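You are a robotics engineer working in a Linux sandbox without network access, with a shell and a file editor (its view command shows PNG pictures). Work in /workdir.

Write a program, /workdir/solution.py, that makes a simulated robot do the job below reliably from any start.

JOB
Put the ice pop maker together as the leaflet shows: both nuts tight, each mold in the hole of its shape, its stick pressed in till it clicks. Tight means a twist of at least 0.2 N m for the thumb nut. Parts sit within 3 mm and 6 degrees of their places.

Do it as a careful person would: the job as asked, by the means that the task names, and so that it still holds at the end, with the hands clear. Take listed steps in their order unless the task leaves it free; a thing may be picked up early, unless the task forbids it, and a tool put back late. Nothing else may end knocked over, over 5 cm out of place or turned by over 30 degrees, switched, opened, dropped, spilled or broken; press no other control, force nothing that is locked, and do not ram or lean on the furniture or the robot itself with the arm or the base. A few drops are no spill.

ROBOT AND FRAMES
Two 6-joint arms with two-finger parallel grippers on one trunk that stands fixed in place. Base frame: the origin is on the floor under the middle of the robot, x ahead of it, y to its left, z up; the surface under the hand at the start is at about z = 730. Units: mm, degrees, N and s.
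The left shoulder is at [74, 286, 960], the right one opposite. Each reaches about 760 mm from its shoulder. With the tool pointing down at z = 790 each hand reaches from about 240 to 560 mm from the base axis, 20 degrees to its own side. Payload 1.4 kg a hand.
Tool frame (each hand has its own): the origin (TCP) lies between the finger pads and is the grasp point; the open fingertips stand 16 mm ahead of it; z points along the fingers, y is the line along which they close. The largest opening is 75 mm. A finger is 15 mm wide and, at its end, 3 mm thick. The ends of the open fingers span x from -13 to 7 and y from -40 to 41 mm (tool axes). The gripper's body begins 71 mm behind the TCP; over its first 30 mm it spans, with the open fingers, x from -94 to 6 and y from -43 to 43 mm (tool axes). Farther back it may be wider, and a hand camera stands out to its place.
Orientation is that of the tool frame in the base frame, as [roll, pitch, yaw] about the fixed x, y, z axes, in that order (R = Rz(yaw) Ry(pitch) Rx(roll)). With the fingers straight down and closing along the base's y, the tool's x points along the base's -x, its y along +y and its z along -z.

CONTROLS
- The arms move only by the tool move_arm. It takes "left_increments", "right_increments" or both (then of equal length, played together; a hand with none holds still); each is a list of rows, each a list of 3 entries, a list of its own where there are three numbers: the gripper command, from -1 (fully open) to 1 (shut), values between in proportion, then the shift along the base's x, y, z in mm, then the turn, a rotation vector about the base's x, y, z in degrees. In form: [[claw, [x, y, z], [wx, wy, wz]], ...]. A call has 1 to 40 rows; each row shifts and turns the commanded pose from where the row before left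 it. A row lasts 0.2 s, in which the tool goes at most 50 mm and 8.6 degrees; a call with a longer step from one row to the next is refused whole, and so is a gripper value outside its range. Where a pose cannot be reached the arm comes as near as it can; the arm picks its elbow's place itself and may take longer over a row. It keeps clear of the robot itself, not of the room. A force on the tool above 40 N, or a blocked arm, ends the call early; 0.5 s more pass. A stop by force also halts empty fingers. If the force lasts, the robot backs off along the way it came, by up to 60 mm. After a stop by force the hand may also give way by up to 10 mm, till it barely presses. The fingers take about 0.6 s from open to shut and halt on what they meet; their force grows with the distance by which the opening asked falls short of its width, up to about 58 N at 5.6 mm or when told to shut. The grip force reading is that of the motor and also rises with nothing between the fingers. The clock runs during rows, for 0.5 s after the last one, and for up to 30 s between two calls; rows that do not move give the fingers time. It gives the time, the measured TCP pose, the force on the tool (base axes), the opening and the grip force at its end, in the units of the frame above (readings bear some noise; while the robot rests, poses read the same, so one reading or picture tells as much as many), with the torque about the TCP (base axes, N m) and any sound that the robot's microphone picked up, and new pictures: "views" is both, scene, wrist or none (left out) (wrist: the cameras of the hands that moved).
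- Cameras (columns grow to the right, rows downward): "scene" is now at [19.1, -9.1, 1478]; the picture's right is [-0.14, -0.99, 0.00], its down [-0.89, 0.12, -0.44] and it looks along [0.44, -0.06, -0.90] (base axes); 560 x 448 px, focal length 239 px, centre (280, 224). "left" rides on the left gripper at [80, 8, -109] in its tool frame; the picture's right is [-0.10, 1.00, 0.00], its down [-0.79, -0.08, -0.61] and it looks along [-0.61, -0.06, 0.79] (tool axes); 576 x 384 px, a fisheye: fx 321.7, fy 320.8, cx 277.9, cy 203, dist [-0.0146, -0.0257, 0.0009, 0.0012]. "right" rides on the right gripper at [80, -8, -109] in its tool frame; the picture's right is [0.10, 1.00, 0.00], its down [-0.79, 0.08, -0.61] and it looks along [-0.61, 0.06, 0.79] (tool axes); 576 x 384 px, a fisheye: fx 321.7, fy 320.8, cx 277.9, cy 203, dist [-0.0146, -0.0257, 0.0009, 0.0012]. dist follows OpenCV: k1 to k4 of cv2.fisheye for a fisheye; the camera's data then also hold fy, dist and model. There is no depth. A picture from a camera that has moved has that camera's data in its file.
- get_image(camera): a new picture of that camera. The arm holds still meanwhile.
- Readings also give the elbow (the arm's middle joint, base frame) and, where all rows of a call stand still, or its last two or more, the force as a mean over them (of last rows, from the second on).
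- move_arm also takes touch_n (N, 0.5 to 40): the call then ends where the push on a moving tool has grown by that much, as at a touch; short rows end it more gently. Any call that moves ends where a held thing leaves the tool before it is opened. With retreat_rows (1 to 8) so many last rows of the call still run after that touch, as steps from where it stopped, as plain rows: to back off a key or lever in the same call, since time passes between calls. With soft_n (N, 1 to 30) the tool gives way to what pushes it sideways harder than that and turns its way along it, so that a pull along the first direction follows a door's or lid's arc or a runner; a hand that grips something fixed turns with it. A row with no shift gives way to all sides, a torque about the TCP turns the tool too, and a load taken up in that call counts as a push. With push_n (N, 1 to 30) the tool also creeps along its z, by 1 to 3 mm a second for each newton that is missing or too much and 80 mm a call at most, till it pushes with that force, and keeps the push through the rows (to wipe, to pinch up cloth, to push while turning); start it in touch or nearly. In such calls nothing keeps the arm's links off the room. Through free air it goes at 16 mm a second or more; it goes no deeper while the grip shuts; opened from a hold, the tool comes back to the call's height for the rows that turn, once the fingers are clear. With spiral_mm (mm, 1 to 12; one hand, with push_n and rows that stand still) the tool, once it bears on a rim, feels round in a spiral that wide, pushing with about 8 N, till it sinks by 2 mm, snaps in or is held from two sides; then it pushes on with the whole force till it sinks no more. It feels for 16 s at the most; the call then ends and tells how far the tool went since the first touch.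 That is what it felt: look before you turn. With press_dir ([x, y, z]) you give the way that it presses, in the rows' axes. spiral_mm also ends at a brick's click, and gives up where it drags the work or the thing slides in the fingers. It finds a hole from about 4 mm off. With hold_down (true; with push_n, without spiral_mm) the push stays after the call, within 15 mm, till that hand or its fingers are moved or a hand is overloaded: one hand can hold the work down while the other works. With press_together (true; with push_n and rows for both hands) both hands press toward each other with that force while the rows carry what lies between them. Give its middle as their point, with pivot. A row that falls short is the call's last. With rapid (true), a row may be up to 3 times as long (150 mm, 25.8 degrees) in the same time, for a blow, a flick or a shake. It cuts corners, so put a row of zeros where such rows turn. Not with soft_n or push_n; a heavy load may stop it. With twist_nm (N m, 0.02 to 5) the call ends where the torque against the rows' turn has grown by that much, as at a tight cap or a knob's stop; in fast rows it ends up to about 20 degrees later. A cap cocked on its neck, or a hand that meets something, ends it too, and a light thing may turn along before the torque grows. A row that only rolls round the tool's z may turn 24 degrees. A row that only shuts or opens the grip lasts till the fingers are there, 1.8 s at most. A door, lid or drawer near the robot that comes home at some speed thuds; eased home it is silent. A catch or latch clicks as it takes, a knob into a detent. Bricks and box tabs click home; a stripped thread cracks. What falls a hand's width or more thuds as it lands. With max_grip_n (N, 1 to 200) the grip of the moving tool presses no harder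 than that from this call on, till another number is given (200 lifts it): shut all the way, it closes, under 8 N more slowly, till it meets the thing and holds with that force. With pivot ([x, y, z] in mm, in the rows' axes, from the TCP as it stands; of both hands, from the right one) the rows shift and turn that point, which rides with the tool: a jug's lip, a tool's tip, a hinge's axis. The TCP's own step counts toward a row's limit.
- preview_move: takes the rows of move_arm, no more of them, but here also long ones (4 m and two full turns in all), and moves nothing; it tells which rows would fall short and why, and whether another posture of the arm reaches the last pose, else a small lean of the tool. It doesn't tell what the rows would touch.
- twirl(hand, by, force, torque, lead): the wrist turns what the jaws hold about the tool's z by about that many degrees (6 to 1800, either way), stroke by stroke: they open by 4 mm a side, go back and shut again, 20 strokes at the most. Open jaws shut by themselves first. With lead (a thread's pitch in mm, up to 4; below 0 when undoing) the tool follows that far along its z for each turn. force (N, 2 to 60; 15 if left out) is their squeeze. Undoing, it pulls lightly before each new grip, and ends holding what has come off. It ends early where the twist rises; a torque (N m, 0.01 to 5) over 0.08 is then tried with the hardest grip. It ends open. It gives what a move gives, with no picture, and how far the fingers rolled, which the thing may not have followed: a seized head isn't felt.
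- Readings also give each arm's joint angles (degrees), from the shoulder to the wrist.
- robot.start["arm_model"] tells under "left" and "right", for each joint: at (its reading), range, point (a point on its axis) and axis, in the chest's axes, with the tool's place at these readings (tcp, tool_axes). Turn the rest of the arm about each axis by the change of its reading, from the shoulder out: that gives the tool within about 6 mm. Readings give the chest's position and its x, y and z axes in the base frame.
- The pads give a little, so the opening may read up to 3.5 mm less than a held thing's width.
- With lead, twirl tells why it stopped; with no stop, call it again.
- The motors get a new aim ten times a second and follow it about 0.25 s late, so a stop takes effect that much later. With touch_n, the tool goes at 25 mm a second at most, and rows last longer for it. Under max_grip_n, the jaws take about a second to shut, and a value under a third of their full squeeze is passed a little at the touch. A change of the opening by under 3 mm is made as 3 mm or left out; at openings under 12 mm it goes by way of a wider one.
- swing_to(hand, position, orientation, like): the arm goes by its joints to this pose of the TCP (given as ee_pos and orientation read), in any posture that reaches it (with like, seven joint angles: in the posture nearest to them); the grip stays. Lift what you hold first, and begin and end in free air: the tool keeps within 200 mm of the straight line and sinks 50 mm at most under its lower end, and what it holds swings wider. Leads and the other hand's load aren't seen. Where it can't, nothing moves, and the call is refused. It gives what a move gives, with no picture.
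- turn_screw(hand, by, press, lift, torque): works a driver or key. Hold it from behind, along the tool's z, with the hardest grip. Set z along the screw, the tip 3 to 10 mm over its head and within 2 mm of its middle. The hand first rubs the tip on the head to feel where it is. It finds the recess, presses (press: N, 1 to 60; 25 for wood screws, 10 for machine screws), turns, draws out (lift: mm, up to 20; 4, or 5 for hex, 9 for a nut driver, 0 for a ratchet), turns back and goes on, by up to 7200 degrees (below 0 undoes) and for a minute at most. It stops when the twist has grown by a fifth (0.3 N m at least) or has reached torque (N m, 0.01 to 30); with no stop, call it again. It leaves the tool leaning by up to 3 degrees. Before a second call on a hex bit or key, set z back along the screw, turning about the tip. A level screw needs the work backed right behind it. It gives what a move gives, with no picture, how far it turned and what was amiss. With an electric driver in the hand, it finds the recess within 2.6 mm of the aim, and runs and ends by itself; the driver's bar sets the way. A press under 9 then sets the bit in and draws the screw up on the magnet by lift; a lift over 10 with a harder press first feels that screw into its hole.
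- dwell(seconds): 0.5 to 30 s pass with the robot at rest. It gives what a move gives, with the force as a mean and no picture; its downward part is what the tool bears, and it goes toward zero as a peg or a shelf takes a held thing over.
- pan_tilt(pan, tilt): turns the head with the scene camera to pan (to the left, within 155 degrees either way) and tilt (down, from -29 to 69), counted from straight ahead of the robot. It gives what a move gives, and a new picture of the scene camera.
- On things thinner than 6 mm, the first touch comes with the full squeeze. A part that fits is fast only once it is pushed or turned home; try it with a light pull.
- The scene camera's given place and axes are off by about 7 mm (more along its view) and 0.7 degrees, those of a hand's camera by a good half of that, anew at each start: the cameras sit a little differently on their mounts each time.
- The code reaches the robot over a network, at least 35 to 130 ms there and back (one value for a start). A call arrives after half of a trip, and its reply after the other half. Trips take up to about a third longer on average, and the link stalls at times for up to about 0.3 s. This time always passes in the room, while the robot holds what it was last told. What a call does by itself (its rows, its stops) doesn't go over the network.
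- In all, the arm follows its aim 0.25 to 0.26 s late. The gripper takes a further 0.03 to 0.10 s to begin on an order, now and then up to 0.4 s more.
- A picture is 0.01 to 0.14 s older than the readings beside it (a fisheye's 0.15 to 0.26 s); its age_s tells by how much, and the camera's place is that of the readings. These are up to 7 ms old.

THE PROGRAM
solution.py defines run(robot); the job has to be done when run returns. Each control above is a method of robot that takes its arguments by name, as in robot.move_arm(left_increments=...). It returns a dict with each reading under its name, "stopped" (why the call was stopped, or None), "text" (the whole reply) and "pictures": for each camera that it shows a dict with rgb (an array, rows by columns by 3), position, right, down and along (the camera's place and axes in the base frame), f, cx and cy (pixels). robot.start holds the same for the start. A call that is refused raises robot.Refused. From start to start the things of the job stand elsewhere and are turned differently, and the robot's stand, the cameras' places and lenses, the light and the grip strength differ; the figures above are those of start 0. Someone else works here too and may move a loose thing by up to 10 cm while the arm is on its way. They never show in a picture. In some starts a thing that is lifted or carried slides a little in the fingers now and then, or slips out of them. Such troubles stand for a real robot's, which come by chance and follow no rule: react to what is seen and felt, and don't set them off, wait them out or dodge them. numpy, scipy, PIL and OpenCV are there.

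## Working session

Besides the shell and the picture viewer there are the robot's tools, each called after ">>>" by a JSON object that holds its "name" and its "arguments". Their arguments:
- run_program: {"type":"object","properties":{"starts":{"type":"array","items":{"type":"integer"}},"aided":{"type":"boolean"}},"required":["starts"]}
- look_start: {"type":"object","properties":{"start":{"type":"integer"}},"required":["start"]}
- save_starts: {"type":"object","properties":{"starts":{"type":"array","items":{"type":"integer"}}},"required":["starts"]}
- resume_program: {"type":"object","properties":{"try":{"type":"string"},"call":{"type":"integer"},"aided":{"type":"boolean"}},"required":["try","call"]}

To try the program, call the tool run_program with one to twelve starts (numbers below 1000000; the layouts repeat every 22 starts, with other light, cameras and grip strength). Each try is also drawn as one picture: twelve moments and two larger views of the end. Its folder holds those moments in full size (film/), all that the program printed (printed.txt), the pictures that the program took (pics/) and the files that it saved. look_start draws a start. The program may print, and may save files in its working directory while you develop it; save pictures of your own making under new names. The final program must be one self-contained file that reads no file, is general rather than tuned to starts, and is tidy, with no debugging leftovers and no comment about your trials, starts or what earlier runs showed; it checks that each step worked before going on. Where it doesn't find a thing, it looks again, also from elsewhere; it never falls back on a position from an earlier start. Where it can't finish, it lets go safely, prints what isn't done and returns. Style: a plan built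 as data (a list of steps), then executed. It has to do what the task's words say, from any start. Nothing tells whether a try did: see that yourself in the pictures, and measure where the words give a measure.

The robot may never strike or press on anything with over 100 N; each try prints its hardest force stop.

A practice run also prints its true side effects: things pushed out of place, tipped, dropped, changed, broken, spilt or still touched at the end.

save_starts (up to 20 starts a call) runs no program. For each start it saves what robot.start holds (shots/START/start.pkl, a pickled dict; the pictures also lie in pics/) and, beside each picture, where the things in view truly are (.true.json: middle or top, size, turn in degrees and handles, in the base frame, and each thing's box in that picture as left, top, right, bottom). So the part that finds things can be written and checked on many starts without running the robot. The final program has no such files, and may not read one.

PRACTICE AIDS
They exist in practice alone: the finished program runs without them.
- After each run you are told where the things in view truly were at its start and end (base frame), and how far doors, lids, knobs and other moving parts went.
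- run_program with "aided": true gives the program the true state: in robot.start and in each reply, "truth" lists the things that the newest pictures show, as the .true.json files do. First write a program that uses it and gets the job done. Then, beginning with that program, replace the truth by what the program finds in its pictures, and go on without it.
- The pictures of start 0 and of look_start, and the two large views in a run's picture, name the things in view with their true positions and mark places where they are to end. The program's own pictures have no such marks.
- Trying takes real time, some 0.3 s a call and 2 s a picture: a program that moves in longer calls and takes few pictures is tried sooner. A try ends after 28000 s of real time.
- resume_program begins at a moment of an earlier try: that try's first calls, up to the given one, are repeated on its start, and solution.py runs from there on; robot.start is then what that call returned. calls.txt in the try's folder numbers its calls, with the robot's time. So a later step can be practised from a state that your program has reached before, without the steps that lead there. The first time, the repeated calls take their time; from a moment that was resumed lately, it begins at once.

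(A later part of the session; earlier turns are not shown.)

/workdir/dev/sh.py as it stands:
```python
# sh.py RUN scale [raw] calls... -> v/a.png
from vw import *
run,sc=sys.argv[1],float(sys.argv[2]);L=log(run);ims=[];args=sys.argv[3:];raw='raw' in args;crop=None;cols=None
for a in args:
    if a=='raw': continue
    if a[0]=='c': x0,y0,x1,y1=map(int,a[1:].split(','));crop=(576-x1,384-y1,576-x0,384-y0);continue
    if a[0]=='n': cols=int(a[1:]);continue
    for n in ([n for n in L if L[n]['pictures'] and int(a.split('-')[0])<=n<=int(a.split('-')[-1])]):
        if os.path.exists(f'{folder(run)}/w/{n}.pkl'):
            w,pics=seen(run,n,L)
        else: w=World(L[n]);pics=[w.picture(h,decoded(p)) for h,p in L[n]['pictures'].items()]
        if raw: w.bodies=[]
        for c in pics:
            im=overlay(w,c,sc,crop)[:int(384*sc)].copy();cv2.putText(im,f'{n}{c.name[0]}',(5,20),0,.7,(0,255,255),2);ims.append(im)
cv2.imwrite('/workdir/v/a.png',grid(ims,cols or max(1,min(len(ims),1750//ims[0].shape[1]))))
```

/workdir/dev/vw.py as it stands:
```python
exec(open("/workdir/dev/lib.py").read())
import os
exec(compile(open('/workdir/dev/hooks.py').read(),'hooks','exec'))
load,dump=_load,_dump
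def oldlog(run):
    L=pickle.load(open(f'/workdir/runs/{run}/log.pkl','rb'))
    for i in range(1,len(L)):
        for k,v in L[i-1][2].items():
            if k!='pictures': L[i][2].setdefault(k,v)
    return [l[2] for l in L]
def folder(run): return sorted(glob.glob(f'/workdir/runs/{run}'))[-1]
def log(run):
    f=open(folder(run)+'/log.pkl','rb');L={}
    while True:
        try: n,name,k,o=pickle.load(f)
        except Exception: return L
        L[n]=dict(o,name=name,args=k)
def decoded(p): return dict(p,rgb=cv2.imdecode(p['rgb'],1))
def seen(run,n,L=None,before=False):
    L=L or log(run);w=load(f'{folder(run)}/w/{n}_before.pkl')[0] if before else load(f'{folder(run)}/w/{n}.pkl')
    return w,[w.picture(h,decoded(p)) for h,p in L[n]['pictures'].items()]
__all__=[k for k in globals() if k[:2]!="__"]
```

```bash
cd /workdir; echo "--- 65"; awk '/screw right nut #0/,/place top plate #1/' runs/040_start65/out.txt | cut -c1-200 | head -60; echo "--- 78";  awk '/screw left nut #0/,/screw left nut #1/' runs/040_start78/out.txt | cut -c1-200 | head -30; cat dev/tr.py dev/calls.py dev/t97.py
```

```text
--- 65
== [127] t=299.8 cpu=73 screw right nut #0
  [127] pinch nut at [ 275. -489.  748.] right w25 z11 t3 c0.2 exit [ 0.  0. 25.]
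  [134] pinch -> opening 25.6
  [137] take -> sup 0.67/32 off plan [ 0.1  0.4 -0.3  0.  -2.7 -0. ]
  [137] insert t3
  [147] feel_for -> 1.2 [0.7, 0.2, 0.4]
  [156] feel_for -> 2.6 [1.1, 0.1, 3.2]
  [164] insert -> [ 1.  -1.3  0.3]
  [205] stopped: stopped in row 20 (right hand): the torque grew by the amount asked; the commanded pose is now the measured one
  [207] tighten sweep 58
  [218] tighten -> True
== [221] t=551.4 cpu=110 screw left nut #0
  [221] pinch nut at [ 221. -294.  744.] right w18 z9 t47 c5.2 askew exit [ 0.  0. 25.]
  [230] pinch -> opening 18.2
  [0] way_out (1, array([ 0.,  0., 25.]))
  [235] take -> sup 0.63/27 off plan [ 4.7 -0.1 15.2  2.9 -2.3  0.5]
  [235] hand_over [414.  16. 885.]
  [237] low ['plate 0.10/348?', 'nut 0.00/31']
screw left nut, attempt 1: the plate is not where it was
  [237] find_again plate [ 417.4 -100.2  831.2] z[-0.  0.  1.] x[ 0.08 -1.    0.  ] sup 0.10/348
  [242] stopped: stopped in row 1 (right hand): the held thing left the tool; the commanded pose is now the measured one
  [242] heard: thud [[0.7, 1.7, 0.9]]
While recovering: the nut has slipped out of the right hand
  [243] heard: thud, thud [[0.5, 0.2, 0.2]]
  [244] find_again plate [ 417.4 -100.2  831.2] z[-0.  0.  1.] x[ 0.08 -1.    0.  ] sup 0.10/348
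  [250] low ['plate 0.18/391?', 'nut 0.00/27', 'nut 0.00/0?']
  [252] low ['base 0.15/161?', 'plate 0.18/377?', 'flat mold 0.30/50?', 'nut 0.00/36', 'nut 0.00/29?']
  [254] low ['base 0.53/112?', 'plate 0.05/368?', 'flat mold 0.70/60?', 'stand 0.01/54?', 'nut 0.00/50?', 'nut 0.00/20?']
  [254] find_again base [418.4 -98.9 746.8] z[-0.01  0.    1.  ] x[-0.07  1.   -0.  ] sup 0.53/112
  [260] low ['base 0.41/226?', 'flat mold 0.00/0?', 'stand 0.16/67?', 'stand 0.00/0?', 'nut 0.00/0?', 'nut 0.00/28?']
  [262] low ['base 0.66/145?', 'flat mold 0.68/8?', 'stand 0.61/61?', 'stand 0.00/0?', 'nut 0.00/0?', 'nut 0.00/18?']
  [264] low ['base 0.24/149?', 'flat mold 0.62/47?', 'stand 0.04/52?', 'stand 0.02/32?', 'nut 0.00/36?', 'nut 0.00/0?']
  [267] low ['base 0.02/229?', 'flat mold 0.83/86?', 'stand 0.55/50?', 'stand 0.21/41?', 'nut 0.00/26?', 'nut 0.00/0?']
  [269] low ['base 0.24/258?', 'flat mold 0.82/14?', 'stand 0.04/47?', 'stand 0.01/62?', 'nut 0.00/47?', 'nut 0.00/27?']
  [271] low ['base 0.60/230?', 'flat mold 0.83/115?', 'stand 0.02/42?', 'stand 0.00/17?', 'nut 0.00/0?', 'nut 0.00/7?']
While recovering: the base is not seen
  [271] find_again base [418.8 -98.1 740. ] z[-0.06 -0.02  1.  ] x[-0.08  1.    0.01] sup 0.31/1338
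  [277] low ['base 0.56/172?', 'flat mold 0.65/128?', 'stand 0.19/79?', 'stand 0.00/0?', 'nut 0.00/0?', 'nut 0.00/0?']
  [279] low ['base 0.01/185?', 'flat mold 0.72/70?', 'stand 0.27/62?', 'stand 0.00/12?', 'nut 0.00/7?', 'nut 0.00/30?']
  [281] low ['base 0.20/198?', 'flat mold 0.69/95?', 'stand 0.05/77?', 'stand 0.00/0?', 'nut 0.00/0?', 'nut 0.00/5?']
  [284] low ['base 0.19/229?', 'flat mold 0.40/33?', 'stand 0.07/62?', 'stand 0.27/67?', 'nut 0.00/44?', 'nut 0.00/29?']
  [286] low ['base 0.01/262?', 'flat mold 0.66/31?', 'stand 0.34/41?', 'stand 0.52/51?', 'nut 0.00/18?', 'nut 0.00/10?']
  [288] low ['base 0.30/273?', 'flat mold 0.73/112?', 'stand 0.00/59?', 'stand 0.00/0?', 'nut 0.00/0?', 'nut 0.00/0?']
While recovering: the base is not seen
  [288] find_again base [ 416.9 -104.4  742.4] z[-0.06 -0.01  1.  ] x[0.02 1.   0.01] sup 0.20/1470
  [294] low ['base 0.32/254?', 'square mold 0.28/59?', 'flat mold 0.57/8?', 'stand 0.26/20?', 'stand 0.09/51?', 'nut 0.00/23?', 'nut 0.00/24?']
  [296] low ['base 0.03/261?', 'square mold 0.00/0?', 'flat mold 0.81/37?', 'stand 0.26/66?', 'stand 0.03/69?', 'nut 0.00/20?', 'nut 0.00/0?']
  [298] low ['base 0.00/257?', 'square mold 0.83/91?', 'flat mold 0.68/15?', 'stand 0.00/22?', 'stand 0.54/47?', 'nut 0.00/17?', 'nut 0.00/15?']
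While recovering: the base is not seen
== [298] t=806.7 cpu=191 place top plate #1
--- 78
== [229] t=505.4 cpu=56 screw left nut #0
  [229] pinch nut at [ 314. -513.  748.] right w25 z11 t4 c0.3 exit [ 0.  0. 25.]
  [237] pinch -> opening 25.8
  [240] take -> sup 0.64/31 off plan [-1.9 -0.3 -0.9 -0.3  0.9  0. ]
  [240] insert t1
  [241] stopped: stopped in row 19 (right hand): the held thing left the tool; the commanded pose is now the measured one
  [241] heard: thud, thud, thud [[-0.1, -0.2, -0.8]]
screw left nut, attempt 1: the nut has slipped out of the right hand
  [243] find_again nut [ 397.3 -521.4  750. ] z[-0.07  0.58  0.81] x[ 0.2  -0.79  0.59] sup 0.64/31
  [249] low ['nut 0.00/29?']
  [251] low ['nut 0.00/22?']
  [253] low ['nut 0.00/25?']
  [284] low ['square mold 0.33/46']
== [303] t=675.8 cpu=85 screw left nut #1
# tr.py RUN a-b pattern : truth at calls (only changes)
from vw import *
import re
L=log(sys.argv[1]);a,b=map(int,(sys.argv[2].split('-')*2)[:2]);last=set()
for n in L:
    if a<=n<=b and L[n].get('truth') and L[n]['pictures']:
        s=[f"{t['name']} {[int(v) for v in t['centre']]} y{t['yaw']:.0f} t{t.get('tilt')}" for t in L[n]['truth'] if re.search(sys.argv[3],t['name'])]
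        new=[x for x in s if x not in last];last|=set(s)
        if new: print(n,'; '.join(new))
# calls.py RUN a-b : brief of calls
from vw import *
L=log(sys.argv[1]);a,b=map(int,(sys.argv[2].split('-')*2)[:2])
for n in L:
    if a<=n<=b:
        o=L[n];k=o['args']
        for h in HANDS:
            r=k.get(h+'_increments')
            if r: print(n,h[0],len(r),'c%.2f'%r[-1][0],'d',np.sum([x[1] for x in r],0).round(1),'w',np.sum([x[2] for x in r],0).round(1),'->',o[h+'_ee_pos'],'F',o[h+'_wrist_force'],'op',o[h+'_gripper_width'],'P' if o['pictures'] else '',o.get('heard') or '',(o.get('stopped') or '')[:30])
# t97.py RUN a-b kind:truthname ... : estimate minus truth at each look
from vw import *
run=sys.argv[1];L=log(run);a,b=map(int,sys.argv[2].split('-'))
for n in range(a,b+1):
    if not os.path.exists(f'{folder(run)}/w/{n}.pkl'): continue
    w=load(f'{folder(run)}/w/{n}.pkl');s=''
    for k in sys.argv[3:]:
        k,_,name=k.partition(':')
        for x in w.all(k):
            t=min([t for t in L[n].get('truth',[]) if (name or k.split()[-1]) in t['name']],key=lambda t:norm(t['centre']-x.centre),default=None)
            if t and (x.arm or x.evidence>15): s+=f" {x.kind}{'*' if x.arm else ''} {(x.centre-t['centre']).round(1)} y{(azimuth(x.T[:3,0])-t['yaw']+45)%90-45:.1f} {x.support:.2f}/{x.evidence:.0f} |"
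    print(n,s)
```

```bash
cd /workdir; awk '/plug far flat stick #0/,/plug far flat stick #2/' runs/040_start62/out.txt | cut -c1-200 | grep -v "way_out" | head -90
```

```text
== [636] t=1276.2 cpu=130 plug far flat stick #0
  [636] pinch flat stick at [ 465. -231.  800.] right w21 z98 t45 c1.4 exit [ 0.  0. 70.]
  [643] pinch -> opening 21.1
  [648] take -> sup 0.81/120 off plan [-0.3  0.5  0.8 -0.4 -0.3 -0.3]
  [648] insert t45
  [671] stopped: stopped in row 5 (right hand): the arm was blocked; the commanded pose is now the measured one
  [672] drive -> flat stick depth 33 force 16 clicked False
  [684] stopped: stopped in row 5 (right hand): the arm was blocked; the commanded pose is now the measured one
  [685] drive -> flat stick depth 33 force 16 clicked False
  [685] insert -> [ 0.7 22.9  0.5]
  [689] set_in -> [ 1.1 23.2  2. ] sup 0.83/93
  [689] pressing -> left t17 w27.0
  [707] drive -> flat stick depth 37 force 16 clicked False
plug far flat stick, attempt 1: the flat stick does not click
== [710] t=1410.0 cpu=151 plug far flat stick #1
  [710] pressing -> left t14 w27.0
  [735] stopped: stopped in row 5 (left hand): the arm was blocked (hand on something outside); the commanded pose is now the measured one
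  [736] drive -> flat stick depth 25 force 30 clicked False
plug far flat stick, attempt 2: the flat stick does not click
== [739] t=1449.8 cpu=152 plug near round stick #0
  [739] pinch round stick at [ 246. -224.  763.] right w3 z10 t2 c1.4 exit [ 0.  0. 25.]
  [748] pinch -> opening 1.9
  [751] take -> sup 0.83/109 off plan [-0.3  0.3  0.1 -0.  -0.7  0.4]
  [751] hand_over [ 399.  -17. 1003.]
  [753] pinch round stick at [ 398.  -15. 1003.] left w11 z82 t84 c0.3 exit None
  [762] pinch -> opening 11.2
  [766] hand_over -> sup 0.85/67 off plan [ 0.5 -0.4 -0.6  0.2 -0.5  0. ]
  [766] insert t15
  [778] feel_for -> -1.1 [1.9, -0.9, 0.0]
  [787] insert -> [0.3 1.1 0.1]
  [791] set_in -> [1.1 2.6 0.9] sup 0.80/76
  [791] pressing -> left t21 w27.0
  [804] heard: snap [[-3.4, 0.4, 23.0]]
  [805] drive -> round stick depth 17 force 21 clicked True
  [807] press_home -> [0.1 0.1 0.4]
== [807] t=1585.4 cpu=169 plug near square stick #0
  [807] pinch square stick at [ 257. -375.  761.] right w11 z82 t44 c1.1 exit [ 0.  0. 25.]
  [815] pinch -> opening 11.1
  [818] take -> sup 0.89/122 off plan [-0.9 -0.1 -0.8 -0.6 -0.7 -0.5]
  [818] insert t59
  [835] insert -> [1.5 1.5 0.5]
  [839] set_in -> [1.1 1.8 0.4] sup 0.90/63
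  [839] pressing -> right t20 w27.0
  [850] heard: snap [[-5.2, 1.2, 26.6]]
  [851] drive -> square stick depth 16 force 25 clicked True
  [853] press_home -> [ 0.8 -0.3  1.1]
== [853] t=1676.5 cpu=184 plug near flat stick #0
  [853] pinch flat stick at [ 390. -306.  800.] right w11 z82 t15 c0.2 exit [ 0.  0. 70.]
  [861] pinch -> opening 11.1
  [866] take -> sup 0.87/67 off plan [ 1.3  0.2 -1.2 -0.4  0.6  0.2]
  [866] insert t15
  [890] drive -> flat stick depth 33 force 20 clicked False
  [903] heard: snap [[-1.2, -0.3, 18.1]]
  [904] drive -> flat stick depth 15 force 18 clicked True
  [904] insert -> [0.2 0.9 0.4]
  [908] set_in -> [0.4 1.  0.6] sup 0.86/63
== [908] t=1750.8 cpu=188 plug far flat stick #2
```

```bash
cd /workdir/dev; export OMP_NUM_THREADS=1 OPENBLAS_NUM_THREADS=1; python3 calls.py 040_start65 219-243; python3 tr.py 040_start65 160-250 "plate|stand|nut|base"; python3 sh.py 040_start65 0.9 n3 207 221 223 232 235 237
```

```text
219 r 2 c0.02 d [0. 0. 0.] w [0. 0. 0.] -> [426.5, -233.6, 847.0] F [-0.1, 0.6, -0.8] op 36.8   
220 r 8 c0.02 d [ 0.3  2.2 53.3] w [ 0.1 -0.4  0.2] -> [426.6, -232.3, 896.8] F [-0.2, 0.1, -1.0] op 36.8   
221 r 1 c0.02 d [0. 0. 0.] w [0. 0. 0.] -> [426.6, -232.3, 896.8] F [0.1, 0.6, -0.7] op 36.8 P  
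222 r 16 c-0.05 d [-187.   -41.1 -100.2] w [-29.6  22.3  28.8] -> [239.7, -276.2, 801.7] F [-1.3, -1.3, 1.2] op 40.0   
223 r 1 c-0.05 d [0. 0. 0.] w [0. 0. 0.] -> [239.7, -276.2, 801.7] F [0.4, -0.6, 0.5] op 40.0 P  
224 r 4 c-0.05 d [ -8.2  -9.7 -20.8] w [-0.4 -0.6  2.7] -> [238.0, -279.1, 783.0] F [0.7, 0.0, 2.0] op 40.0   
225 r 2 c-0.05 d [-3.9 -8.7 -5.3] w [-0.8  1.1  0. ] -> [240.1, -281.4, 779.4] F [-0.7, 0.5, 4.8] op 40.0   
226 r 7 c-0.05 d [ -9.  -18.6 -20.9] w [-0.2  1.  -0.4] -> [240.0, -289.7, 759.7] F [-1.9, 2.3, 5.6] op 40.0   
227 r 2 c-0.05 d [-6.2 -5.4  0.6] w [-0.6  1.3 -1.6] -> [223.3, -307.3, 756.5] F [1.6, 4.4, 8.1] op 40.0   
228 r 3 c-0.05 d [9.3 8.4 0.8] w [ 1.1 -2.9  1.7] -> [224.4, -305.6, 755.6] F [1.9, 0.6, 3.2] op 39.7   
229 r 2 c-0.05 d [5.6 4.9 0.7] w [ 0.8 -0.6  0.6] -> [225.6, -303.5, 755.7] F [0.5, -1.1, 0.4] op 40.0   
230 r 2 c1.00 d [0. 0. 0.] w [0. 0. 0.] -> [227.8, -304.0, 757.0] F [0.9, 0.1, 0.3] op 18.2   
231 r 1 c1.00 d [0.4 1.3 0.3] w [-0.2 -0.3  0.2] -> [228.0, -303.4, 756.8] F [0.4, 0.0, 0.0] op 18.2   
232 r 1 c1.00 d [0. 0. 0.] w [0. 0. 0.] -> [227.9, -303.4, 756.8] F [1.2, -0.8, -0.4] op 18.2 P  
233 r 2 c1.00 d [-0.4 -0.3  8.4] w [-0.  0. -0.] -> [228.1, -302.3, 763.3] F [0.8, 0.5, -1.3] op 18.2   
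234 r 3 c1.00 d [-0.4 -2.  19.5] w [-0.2  0.5  0.3] -> [227.4, -303.2, 781.8] F [0.7, 0.1, -1.3] op 18.2   
235 r 1 c1.00 d [0. 0. 0.] w [0. 0. 0.] -> [227.4, -303.2, 781.7] F [-0.1, -0.4, -1.8] op 18.2 P  
236 r 33 c1.00 d [177.5 295.7 100.6] w [ 83.9 -84.  -59.2] -> [402.7, -9.8, 883.2] F [-0.7, -0.7, 0.1] op 18.2   
237 r 1 c1.00 d [0. 0. 0.] w [0. 0. 0.] -> [402.9, -9.9, 883.4] F [-0.4, 0.7, 0.1] op 18.2 P  
238 l 2 c-1.00 d [0. 0. 0.] w [0. 0. 0.] -> [183.9, 500.7, 1061.6] F [-0.7, -1.1, -0.6] op 74.6   
239 r 23 c1.00 d [-219.2 -489.2  178. ] w [-12.8  39.1 -40.4] -> [186.4, -497.8, 1061.8] F [-0.5, 1.2, -0.6] op 18.2   
241 r 18 c1.00 d [  71.5  422.7 -145.1] w [-6.7  1.7 73.4] -> [258.8, -73.5, 919.6] F [0.4, -0.6, -0.1] op 12.2   
242 r 1 c1.00 d [0. 0. 0.] w [0. 0. 0.] -> [259.2, -74.0, 918.7] F [0.7, 1.7, 0.9] op 0.0 P thud stopped in row 1 (right hand):
243 r 1 c1.00 d [0. 0. 0.] w [0. 0. 0.] -> [259.4, -73.8, 918.6] F [0.5, 0.2, 0.2] op 0.0  thud, thud 
207 freezer base [419, -111, 747] y-86 t0; end stand [410, 7, 794] y-86 t0; end stand [428, -228, 794] y-86 t0; mold plate [419, -111, 831] y-85 t0; thumb nut [222, -304, 743] y-99 t87; thumb nut [428, -228, 834] y-49 t0
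221 end stand [428, -229, 794] y-86 t0; thumb nut [428, -229, 834] y-65 t0
232 end stand [395, 6, 790] y-86 t75; end stand [406, -229, 796] y-84 t58; mold plate [363, -114, 810] y-84 t58; thumb nut [220, -317, 744] y-112 t99; thumb nut [372, -231, 817] y-72 t58
235 thumb nut [220, -316, 769] y-112 t99
237 thumb nut [406, 5, 883] y49 t49
240 thumb nut [177, -508, 1043] y120 t90
242 thumb nut [218, 147, 747] y166 t109
248 thumb nut [11, 186, 55] y-59 t0
```

View /workdir/v/a.png

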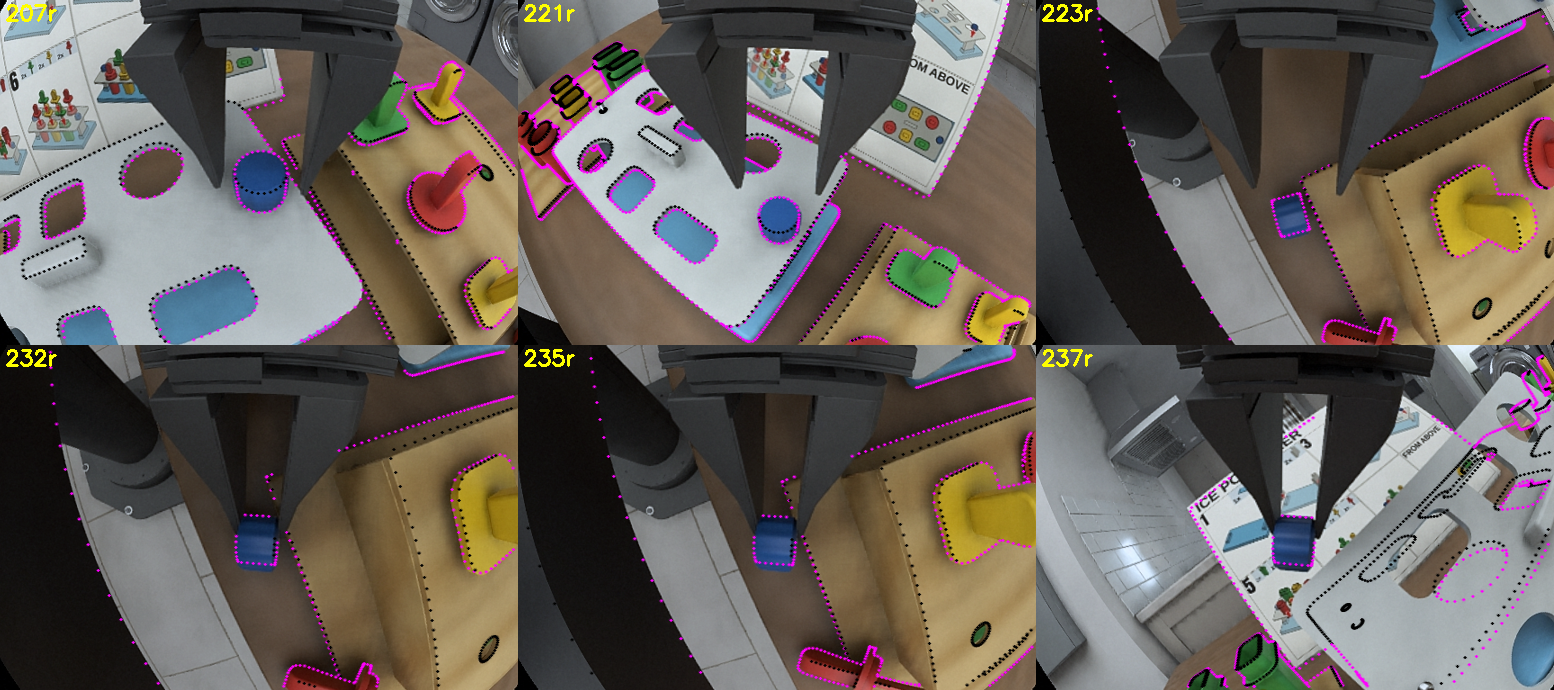

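```bash
cd /workdir; cat src/f_space.py; cat src/b_things.py; sed -n 95,156p src/a_geom.py
```

```text
# ------------------------------------------------------------------ room to move

ROOMY = 30.0


def distances(shape, points, within):
    """The least distance from a shape for each row of points."""
    return shape.distance(points.reshape(-1, 3), within).reshape(len(points), -1).min(1)


def separation(a, b, relative):
    """The distance of shape a, at each of its poses in b's frame, from shape b; ROOMY at most."""
    return np.concatenate([np.minimum(distances(b, apply(batch, a.probes), ROOMY),
                                      distances(a, apply(invert(batch), b.probes), ROOMY))
                           for batch in np.array_split(relative, 1 + len(relative) // 300)])


def hand_pieces(opening):
    """The pieces of a hand: shape, pose in the tool's frame, and the extra room that each is given."""
    fingers = [(FINGERS[side], pose(at=np.multiply.outer(opening, Y) * side / 2), 0) for side in (1, -1)]
    return fingers + [(PALM, np.eye(4), 3), (CAMERA, np.eye(4), 3)]


def hand_room(poses, openings, things):
    """The room between a hand at each of some poses and some shapes, each with its pose."""
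    return np.min([separation(piece, shape, invert(T) @ poses @ local) - extra
                   for piece, local, extra in hand_pieces(openings) for shape, T in things], 0)


class Space:
    """What stands in the way of one arm. The other arm counts unless it is to make way."""

    def __init__(self, world, hand, without=(), alone=False):
        self.arm, self.balls, self.floor = world.arms[hand], np.zeros((0, 3)), world.floor
        self.things = [(MAST, np.eye(4))] + [
            (body.shape, body.T) for body in world.bodies
            if body not in without and body.arm is not self.arm and not (alone and body.arm)]
        if not alone:
            other = world.arms[OTHER[hand]]
            self.add_arm(other, other.T, other.opening)

    def add_arm(self, arm, T, opening):
        self.things += [(shape, T @ local) for shape, local, _ in hand_pieces(opening)]
        self.balls = arm.balls(arm.solve(T)[0])
        return self

    def near(self, centres, radius):
        """The things that balls of that radius may come near, each with the indices of those balls."""
        for shape, T in self.things:
            local = (centres - T[:3, 3]) @ T[:3, :3]
            which = np.flatnonzero(norm(local - local.clip(shape.low, shape.high)) < radius + ROOMY)
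            if len(which):
                yield shape, T, which, local[which]

    def piece_room(self, piece, poses):
        """The room that a shape has at each of some poses."""
        room = np.minimum((poses[:, 2, :3] @ piece.probes.T).min(1) + poses[:, 2, 3] - self.floor, ROOMY)
        for shape, T, which, _ in self.near(apply(poses, piece.centre), piece.radius):
            room[which] = np.minimum(room[which], separation(piece, shape, invert(T) @ poses[which]))
        return room

    def room(self, poses, opening=None, load=None):
        """The room that the arm has with its tool at each of some poses. load is a shape and its grip."""
        arm, poses = self.arm, np.asarray(poses)
        pieces = hand_pieces(arm.opening if opening is None else opening) + ([(*load, 0)] if load else [])
        q = arm.solve(poses)[0]
        balls, close = arm.balls(q), np.flatnonzero(poses[:, 0, 3] < 330)
        others = np.concatenate([balls[:, :UPPER_BALLS], np.tile(self.balls, (len(poses), 1, 1))], 1)
        room = np.full(len(poses), ROOMY)
        for piece, local, extra in pieces:
            own = poses @ local
            to_arms = distances(piece, apply(invert(own), others), ARM_BALL + ROOMY) - ARM_BALL
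            room = np.minimum(room, np.minimum(self.piece_room(piece, own) - extra, to_arms))
            if len(close):  # The arm's controller keeps clear of the platform by the readings, not by the truth.
                own = (links(arm.hand, q)[0] @ local)[close]
                room[close] = np.minimum(room[close], separation(piece, SHAPES["platform"], own) - 2 - extra)
        moving = balls[:, 4:]
        centres, ball_room = moving.reshape(-1, 3), moving[..., 2].ravel() - self.floor
        for shape, _, which, local in self.near(centres, ARM_BALL):
            ball_room[which] = np.minimum(ball_room[which], shape.distance(local, ARM_BALL + ROOMY))
        if len(self.balls):
            ball_room = np.minimum(ball_room, cdist(centres, self.balls).min(1) - ARM_BALL)
        return np.minimum(room, ball_room.reshape(len(poses), -1).min(1) - ARM_BALL)

    def way(self, corners, load, wanted):
        """Whether the arm is free on straight lines between joint angles; near the ends it needs less room."""
        q = np.vstack([corners[:1]] + [np.linspace(a, b, 2 + int(strides(self.arm.hand, a, b) * 2.5))[1:]
                                       for a, b in zip(corners, corners[1:])])
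        poses = self.arm.nearly(q)
        room = self.room(poses, load=load)
        gone = np.r_[0, np.cumsum(norm(np.diff(poses[:, :3, 3], axis=0)))]
        needed = np.minimum(np.minimum(room[0] - 1.5 + 0.1 * gone, room[-1] - 1.5 + 0.1 * (gone[-1] - gone)), wanted)
        return (room >= needed).all()

    def route(self, T, wanted=20):
        """Joint angles through which the tool gets to T without touching anything, or None."""
        arm = self.arm
        load = arm.load and (arm.load.shape, arm.load.grip)
        goal = arm.solve(T)[0]
        if self.way(np.array([arm.q, goal]), load, wanted):
            return [arm.q, goal]
        count, routes = 200, []
        ends = np.array([arm.T, T])
        rise = CHANCE.uniform(0, 1, (count, 1)) * np.maximum(1030 - ends[:, 2, 3], 90)
        back = CHANCE.uniform(0, 1, (count, 2, 1)) ** 2 * 120 * ends[:, :3, 2]
        aside = CHANCE.normal(size=(count, 2, 3)) * CHANCE.choice((0, 0, 45), (count, 2, 1)) * (1, 1, 0)
        vias, slack = arm.solve(pose(ends[:, :3, :3], ends[:, :3, 3] + rise[..., None] * Z - back + aside))
        for k, (first, second) in enumerate(vias):
            if slack[k].min() > 0:
                routes.append([arm.q, first, second, goal])
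            middle = (arm.q + goal) / 2 + CHANCE.normal(size=6) * (25, 25, 25, 30, 25, 15) * CHANCE.uniform(0.2, 1.2)
            if arm.solve(arm.nearly(middle))[1] > 3 and (abs(arm.solve(arm.nearly(middle))[0] - middle) < 1).all():
                routes += [[arm.q, middle, goal]] + [[arm.q, first, middle, second, goal]] * int(slack[k].min() > 0)
        routes.sort(key=lambda route: sum(strides(arm.hand, a, b) for a, b in zip(route, route[1:])))
        inner = np.vstack([route[1:-1] for route in routes])
        rooms = np.split(self.room(arm.nearly(inner), load=load), np.cumsum([len(route) - 2 for route in routes]))
        for route, room in zip(routes, rooms):
            if room.min() >= wanted and self.way(np.array(route), load, wanted):
                return route
        return self.route(T, wanted / 2) if wanted > 6 else None


def strides(hand, a, b):
    """How many rows of a call the way between two sets of joint angles takes at an easy pace."""
    poses = links(hand, np.linspace(a, b, 5))[0]
    cosines = ((poses[1:, :3, :3] * poses[:-1, :3, :3]).sum((1, 2)) - 1) / 2
    return max(norm(np.diff(poses[:, :3, 3], axis=0)).max() / 9, np.arccos(cosines.clip(-1, 1)).max() / RAD / 1.8)
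# ------------------------------------------------------------------ the things and the robot

TABLE = 730.0
FORMS = {"round": ("red", 40, 40, 20), "square": ("yellow", 36, 36, 8), "flat": ("green", 48, 26, 8)}
HOLES = [(form, side * np.array([x, 43.0, 0])) for form, x in (("round", 66), ("square", 0), ("flat", -66))
         for side in (1, -1)]
STUD_X, SOCKET_FLOOR, SOCKET_TOP, STAND_TOP, STUD_TOP, PLATE_TOP = 118.0, 20.0, 35.0, 71.0, 88.0, 5.0
COLLAR, MOLD_TOP, PLUG, CAP, STICK_TOP, NUT_TOP = 72.2, 89.0, 55.4, 62.4, 108.0, 18.5
BOARD_TOP, RACK_TOP = 8.0, 71.4
RACK_HOLES = [np.array([x, y, RACK_TOP]) for x in (-75, 0, 75) for y in (15, 90)]


def section(form, grown, z, centre=(0, 0)):
    length, width, radius = FORMS[form][1:]
    return ring(length + 2 * grown, width + 2 * grown, radius + grown, z, centre)


def loft(form, *levels):
    return np.vstack([section(form, grown, z) for grown, z in levels])


def mold_shape(form):
    solids = [loft(form, (-4.6, 0), (0, COLLAR)), loft(form, (0, COLLAR), (0, MOLD_TOP)),
              loft(form, (4, COLLAR), (4, COLLAR + 2.7))]
    return Shape(FORMS[form][0], solids, rims=[section(form, -2.1, MOLD_TOP)])


def stick_shape(form):
    outline = [(7.6, CAP + 4)] + [(2.8 + 7.8 * math.cos(a), 99.9 + 7.8 * math.sin(a))
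                                  for a in np.linspace(0, math.pi / 2, 5)]
    handle = np.vstack([block((-x, x), (-5.5, 5.5), (z,)) for x, z in outline])
    plug = loft(form, (-4.7, PLUG), (-3, PLUG + 2.5), (-3, CAP))
    return Shape(FORMS[form][0], [slab(10, 3, 0, PLUG), plug, loft(form, (2, CAP), (2, CAP + 4)), handle])


def plate_shape():
    return Shape("white", [slab(272, 154, 0, PLATE_TOP, 12), slab(47, 11, PLATE_TOP, 22.5)],
                 rims=[ring(6.8, 6.8, 3.4, PLATE_TOP, (x, 0)) for x in (STUD_X, -STUD_X)],
                 holes=[section(form, 0.5, PLATE_TOP, at) for form, at in HOLES], step=4)


def base_shape():
    body = [ring(280 - 2 * inset, 160 - 2 * inset, max(7 - inset, 0.5), z)
            for inset, low in ((0, 9), (1.2, 4.5), (4.5, 1.2), (9, 0)) for z in (low, 22.5 - low)]
    sockets = [(x, 0) for x in (STUD_X, -STUD_X)]
    return Shape("sky", [np.vstack(body)] + [slab(21, 65, 22.5, SOCKET_TOP, 0, at) for at in sockets],
                 rims=[ring(14, 58, 0, SOCKET_TOP, at) for at in sockets])


def rack_shape():
    solids = [slab(288.5, 269, 0, BOARD_TOP), block((-110, 110), (-20, 125), (RACK_TOP - 4.5, RACK_TOP))]
    solids += [block((102 * end, 110 * end), (-20, 125), (BOARD_TOP, RACK_TOP - 4.5)) for end in (1, -1)]
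    solids += [slab(66.8, 22.5, BOARD_TOP, 20.4, 0, (x, -80)) for x in (0, 95)]
    return Shape("wood", solids, rims=[ring(14.6, 14.6, 7.3, RACK_TOP, at) for at in RACK_HOLES], step=5)


SHAPES = {
    "base": base_shape(),
    "plate": plate_shape(),
    "rack": rack_shape(),
    "board": Shape("wood", [slab(288.5, 278.5, 0, BOARD_TOP)]
                   + [slab(10, 120, BOARD_TOP, 20, 0, (x, 65)) for x in (100, -100)], step=5),
    "leaflet": Shape("white", [np.vstack([block((0, 4), (-210, 210), (2,)), block((157, 161), (-210, 210), (260,))])],
                     step=10),
    "platform": Shape("dark", [block((-80, 162), (-432, 432), (794, 859))], step=10,
                      fitted=lambda points: (points[:, 0] > 161) & (abs(points[:, 1]) < 400)),
    "stand": Shape("white", [slab(12.1, 56, 0, STAND_TOP), slab(5, 5, STAND_TOP, STUD_TOP, 2.5)]),
    "nut": Shape("blue", [slab(25, 25, 0, NUT_TOP, 12.5)]),
    **{form + " mold": mold_shape(form) for form in FORMS},
    **{form + " stick": stick_shape(form) for form in FORMS},
}
FIXTURES = ("leaflet", "platform")
PARTS = [kind for kind in SHAPES if kind not in ("base", "rack", "board", "plate", *FIXTURES)]
SHAPES["assembly"] = Shape("white", [slab(272, 154, 22, 96, 12), slab(184, 130, 96, 158, 12)], step=8)


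def finger_shape(side):
    """A finger in the tool's frame, its pad in the plane y = 0."""
    levels = [block(xs, (side * inner, side * outer), (z,)) for z, xs, inner, outer in (
        (15.5, (-4.5, 5.8), 0, 2.6), (12.5, (-8.5, 5.9), 0, 3.3), (-7.6, (-23, 5.1), 0, 7.2),
        (-33, (-53.2, 7), 3.1, 14.8), (-47, (-85, 7.5), 4, 21), (-66, (-94, 8), 4, 23))]
    return Shape("dark", [np.vstack(pair) for pair in zip(levels, levels[1:])], step=1.5)


ARM_BALL, UPPER_BALLS = 44.0, 10
FINGERS = {side: finger_shape(side) for side in (1, -1)}
PALM = Shape("dark", [block((-94, 6), (-44, 44), (-84, -58)), block((-94, -74), (-20, 20), (-106, -84)),
                      slab(60, 60, -170, -84, 30, (-44, 0))], step=8)
CAMERA = Shape("dark", [block((62, 96), (-25, 25), (-134, -99)), block((-20, 62), (-16, 16), (-128, -108))], step=8)
MAST = Shape("dark", [slab(80, 80, 860, 1500, 40, (-26, 0))], step=50)


def arm_balls(hand, q):
    """The centres of balls that fill an arm, each of radius ARM_BALL."""
    _, points, axes = links(hand, q)
    foot, shoulder, elbow, bend, wrist, _ = np.moveaxis(points, -2, 0)
    along = unit(bend - elbow)
    knuckle = elbow + 58 * np.cross(along, axes[..., 1, :]) + 14 * along
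    spans = ((foot - 60 * Z, shoulder, 2), (shoulder, elbow, 8), (elbow, knuckle, 2), (knuckle, bend, 8),
             (bend, wrist, 3), (wrist, wrist + 45 * SIDE[hand] * axes[..., 4, :], 2))
    return np.concatenate([np.linspace(a, b, count, axis=-2) for a, b, count in spans], -2)


def in_axes(R):
    return np.kron(np.eye(2), R)


def gap(A, B):
    """The shift and the turn that lead from pose A to pose B."""
    return B[:3, 3] - A[:3, 3], turn_of(B[:3, :3] @ A[:3, :3].T)


def between(A, B, mm, degrees):
    """Poses along the straight way from A to B, B included, at most mm and degrees apart."""
    shift, rotation = gap(A, B)
    n = max(1, math.ceil(max(norm(shift) / mm, norm(rotation) / degrees)))
    return [pose(turn(rotation * i / n) @ A[:3, :3], A[:3, 3] + shift * i / n) for i in range(1, n + 1)]


def angle(a, b):
    return math.degrees(math.acos(np.clip(unit(a) @ unit(b), -1, 1)))


def azimuth(v):
    return math.degrees(math.atan2(v[1], v[0]))


def links(hand, q):
    """At joint angles q (... x 6): the tool's pose, a point on each joint's axis, and the axes."""
    side = SIDE[hand]
    swing, lift, elbow, bend, lean, roll = np.moveaxis(q, -1, 0)
    R1 = rot(Z, side * swing)
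    R4 = R1 @ rot(Y, lift + elbow + bend - 180)
    tool = R4 @ rot(X, -side * (lean - 90)) @ rot(Z, -side * roll) @ DOWN
    steps = [ARM_FOOT[hand] + 0 * R1[..., 0], 20 * R1[..., 0], UPPER_ARM * (R1 @ rot(Y, lift))[..., 2],
             R1 @ rot(Y, lift + elbow - 90) @ FOREARM, -WRIST * R4[..., 2], 0 * R1[..., 0]]
    points = np.cumsum(np.stack(steps, -2), -2)
    axes = np.stack([side * R1[..., 2], *[R1[..., 1]] * 3, -side * R4[..., 0], side * tool[..., 2]], -2)
    return pose(tool, points[..., 5, :] + tool @ WRIST_TO_TCP), points, axes


def joints(hand, T):
    """Joint angles for tool poses (... x 4 x 4), and the degrees left to the nearest limit."""
    side, R = SIDE[hand], T[..., :3, :3]
    wrist = T[..., :3, 3] - R @ WRIST_TO_TCP - ARM_FOOT[hand]
    swing = np.arctan2(wrist[..., 1], wrist[..., 0])
    c, s = np.cos(swing)[..., None], np.sin(swing)[..., None]
    M = R @ DOWN
    out, across, up = c * M[..., 0, :] + s * M[..., 1, :], c * M[..., 1, :] - s * M[..., 0, :], M[..., 2, :]
    pitch = np.arctan2(out[..., 2], up[..., 2])
    lean = np.arcsin(np.clip(-across[..., 2], -1, 1))
    roll = np.arctan2(across[..., 0], across[..., 1])
    reach = np.hypot(wrist[..., 0], wrist[..., 1]) + WRIST * np.sin(pitch) - 20
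    rise = wrist[..., 2] + WRIST * np.cos(pitch)
    fore = norm(FOREARM)
    cosine = (reach ** 2 + rise ** 2 - UPPER_ARM ** 2 - fore ** 2) / (2 * UPPER_ARM * fore)
    bend = np.arccos(np.clip(cosine, -1, 1))
    lift = np.arctan2(reach, rise) - np.arctan2(fore * np.sin(bend), UPPER_ARM + fore * np.cos(bend))
    elbow = bend + math.atan2(FOREARM[2], FOREARM[0])
    q = np.stack([side * swing, lift, elbow, (pitch - lift - elbow) % (2 * math.pi) - math.pi,
                  math.pi / 2 - side * lean, -side * roll], -1) / RAD
    room = np.minimum(q - JOINT_RANGE[:, 0], JOINT_RANGE[:, 1] - q).min(-1)
    return q, np.minimum(room, np.where(cosine < 1, bend / RAD - 14, -14 - 100 * (cosine - 1)))
```

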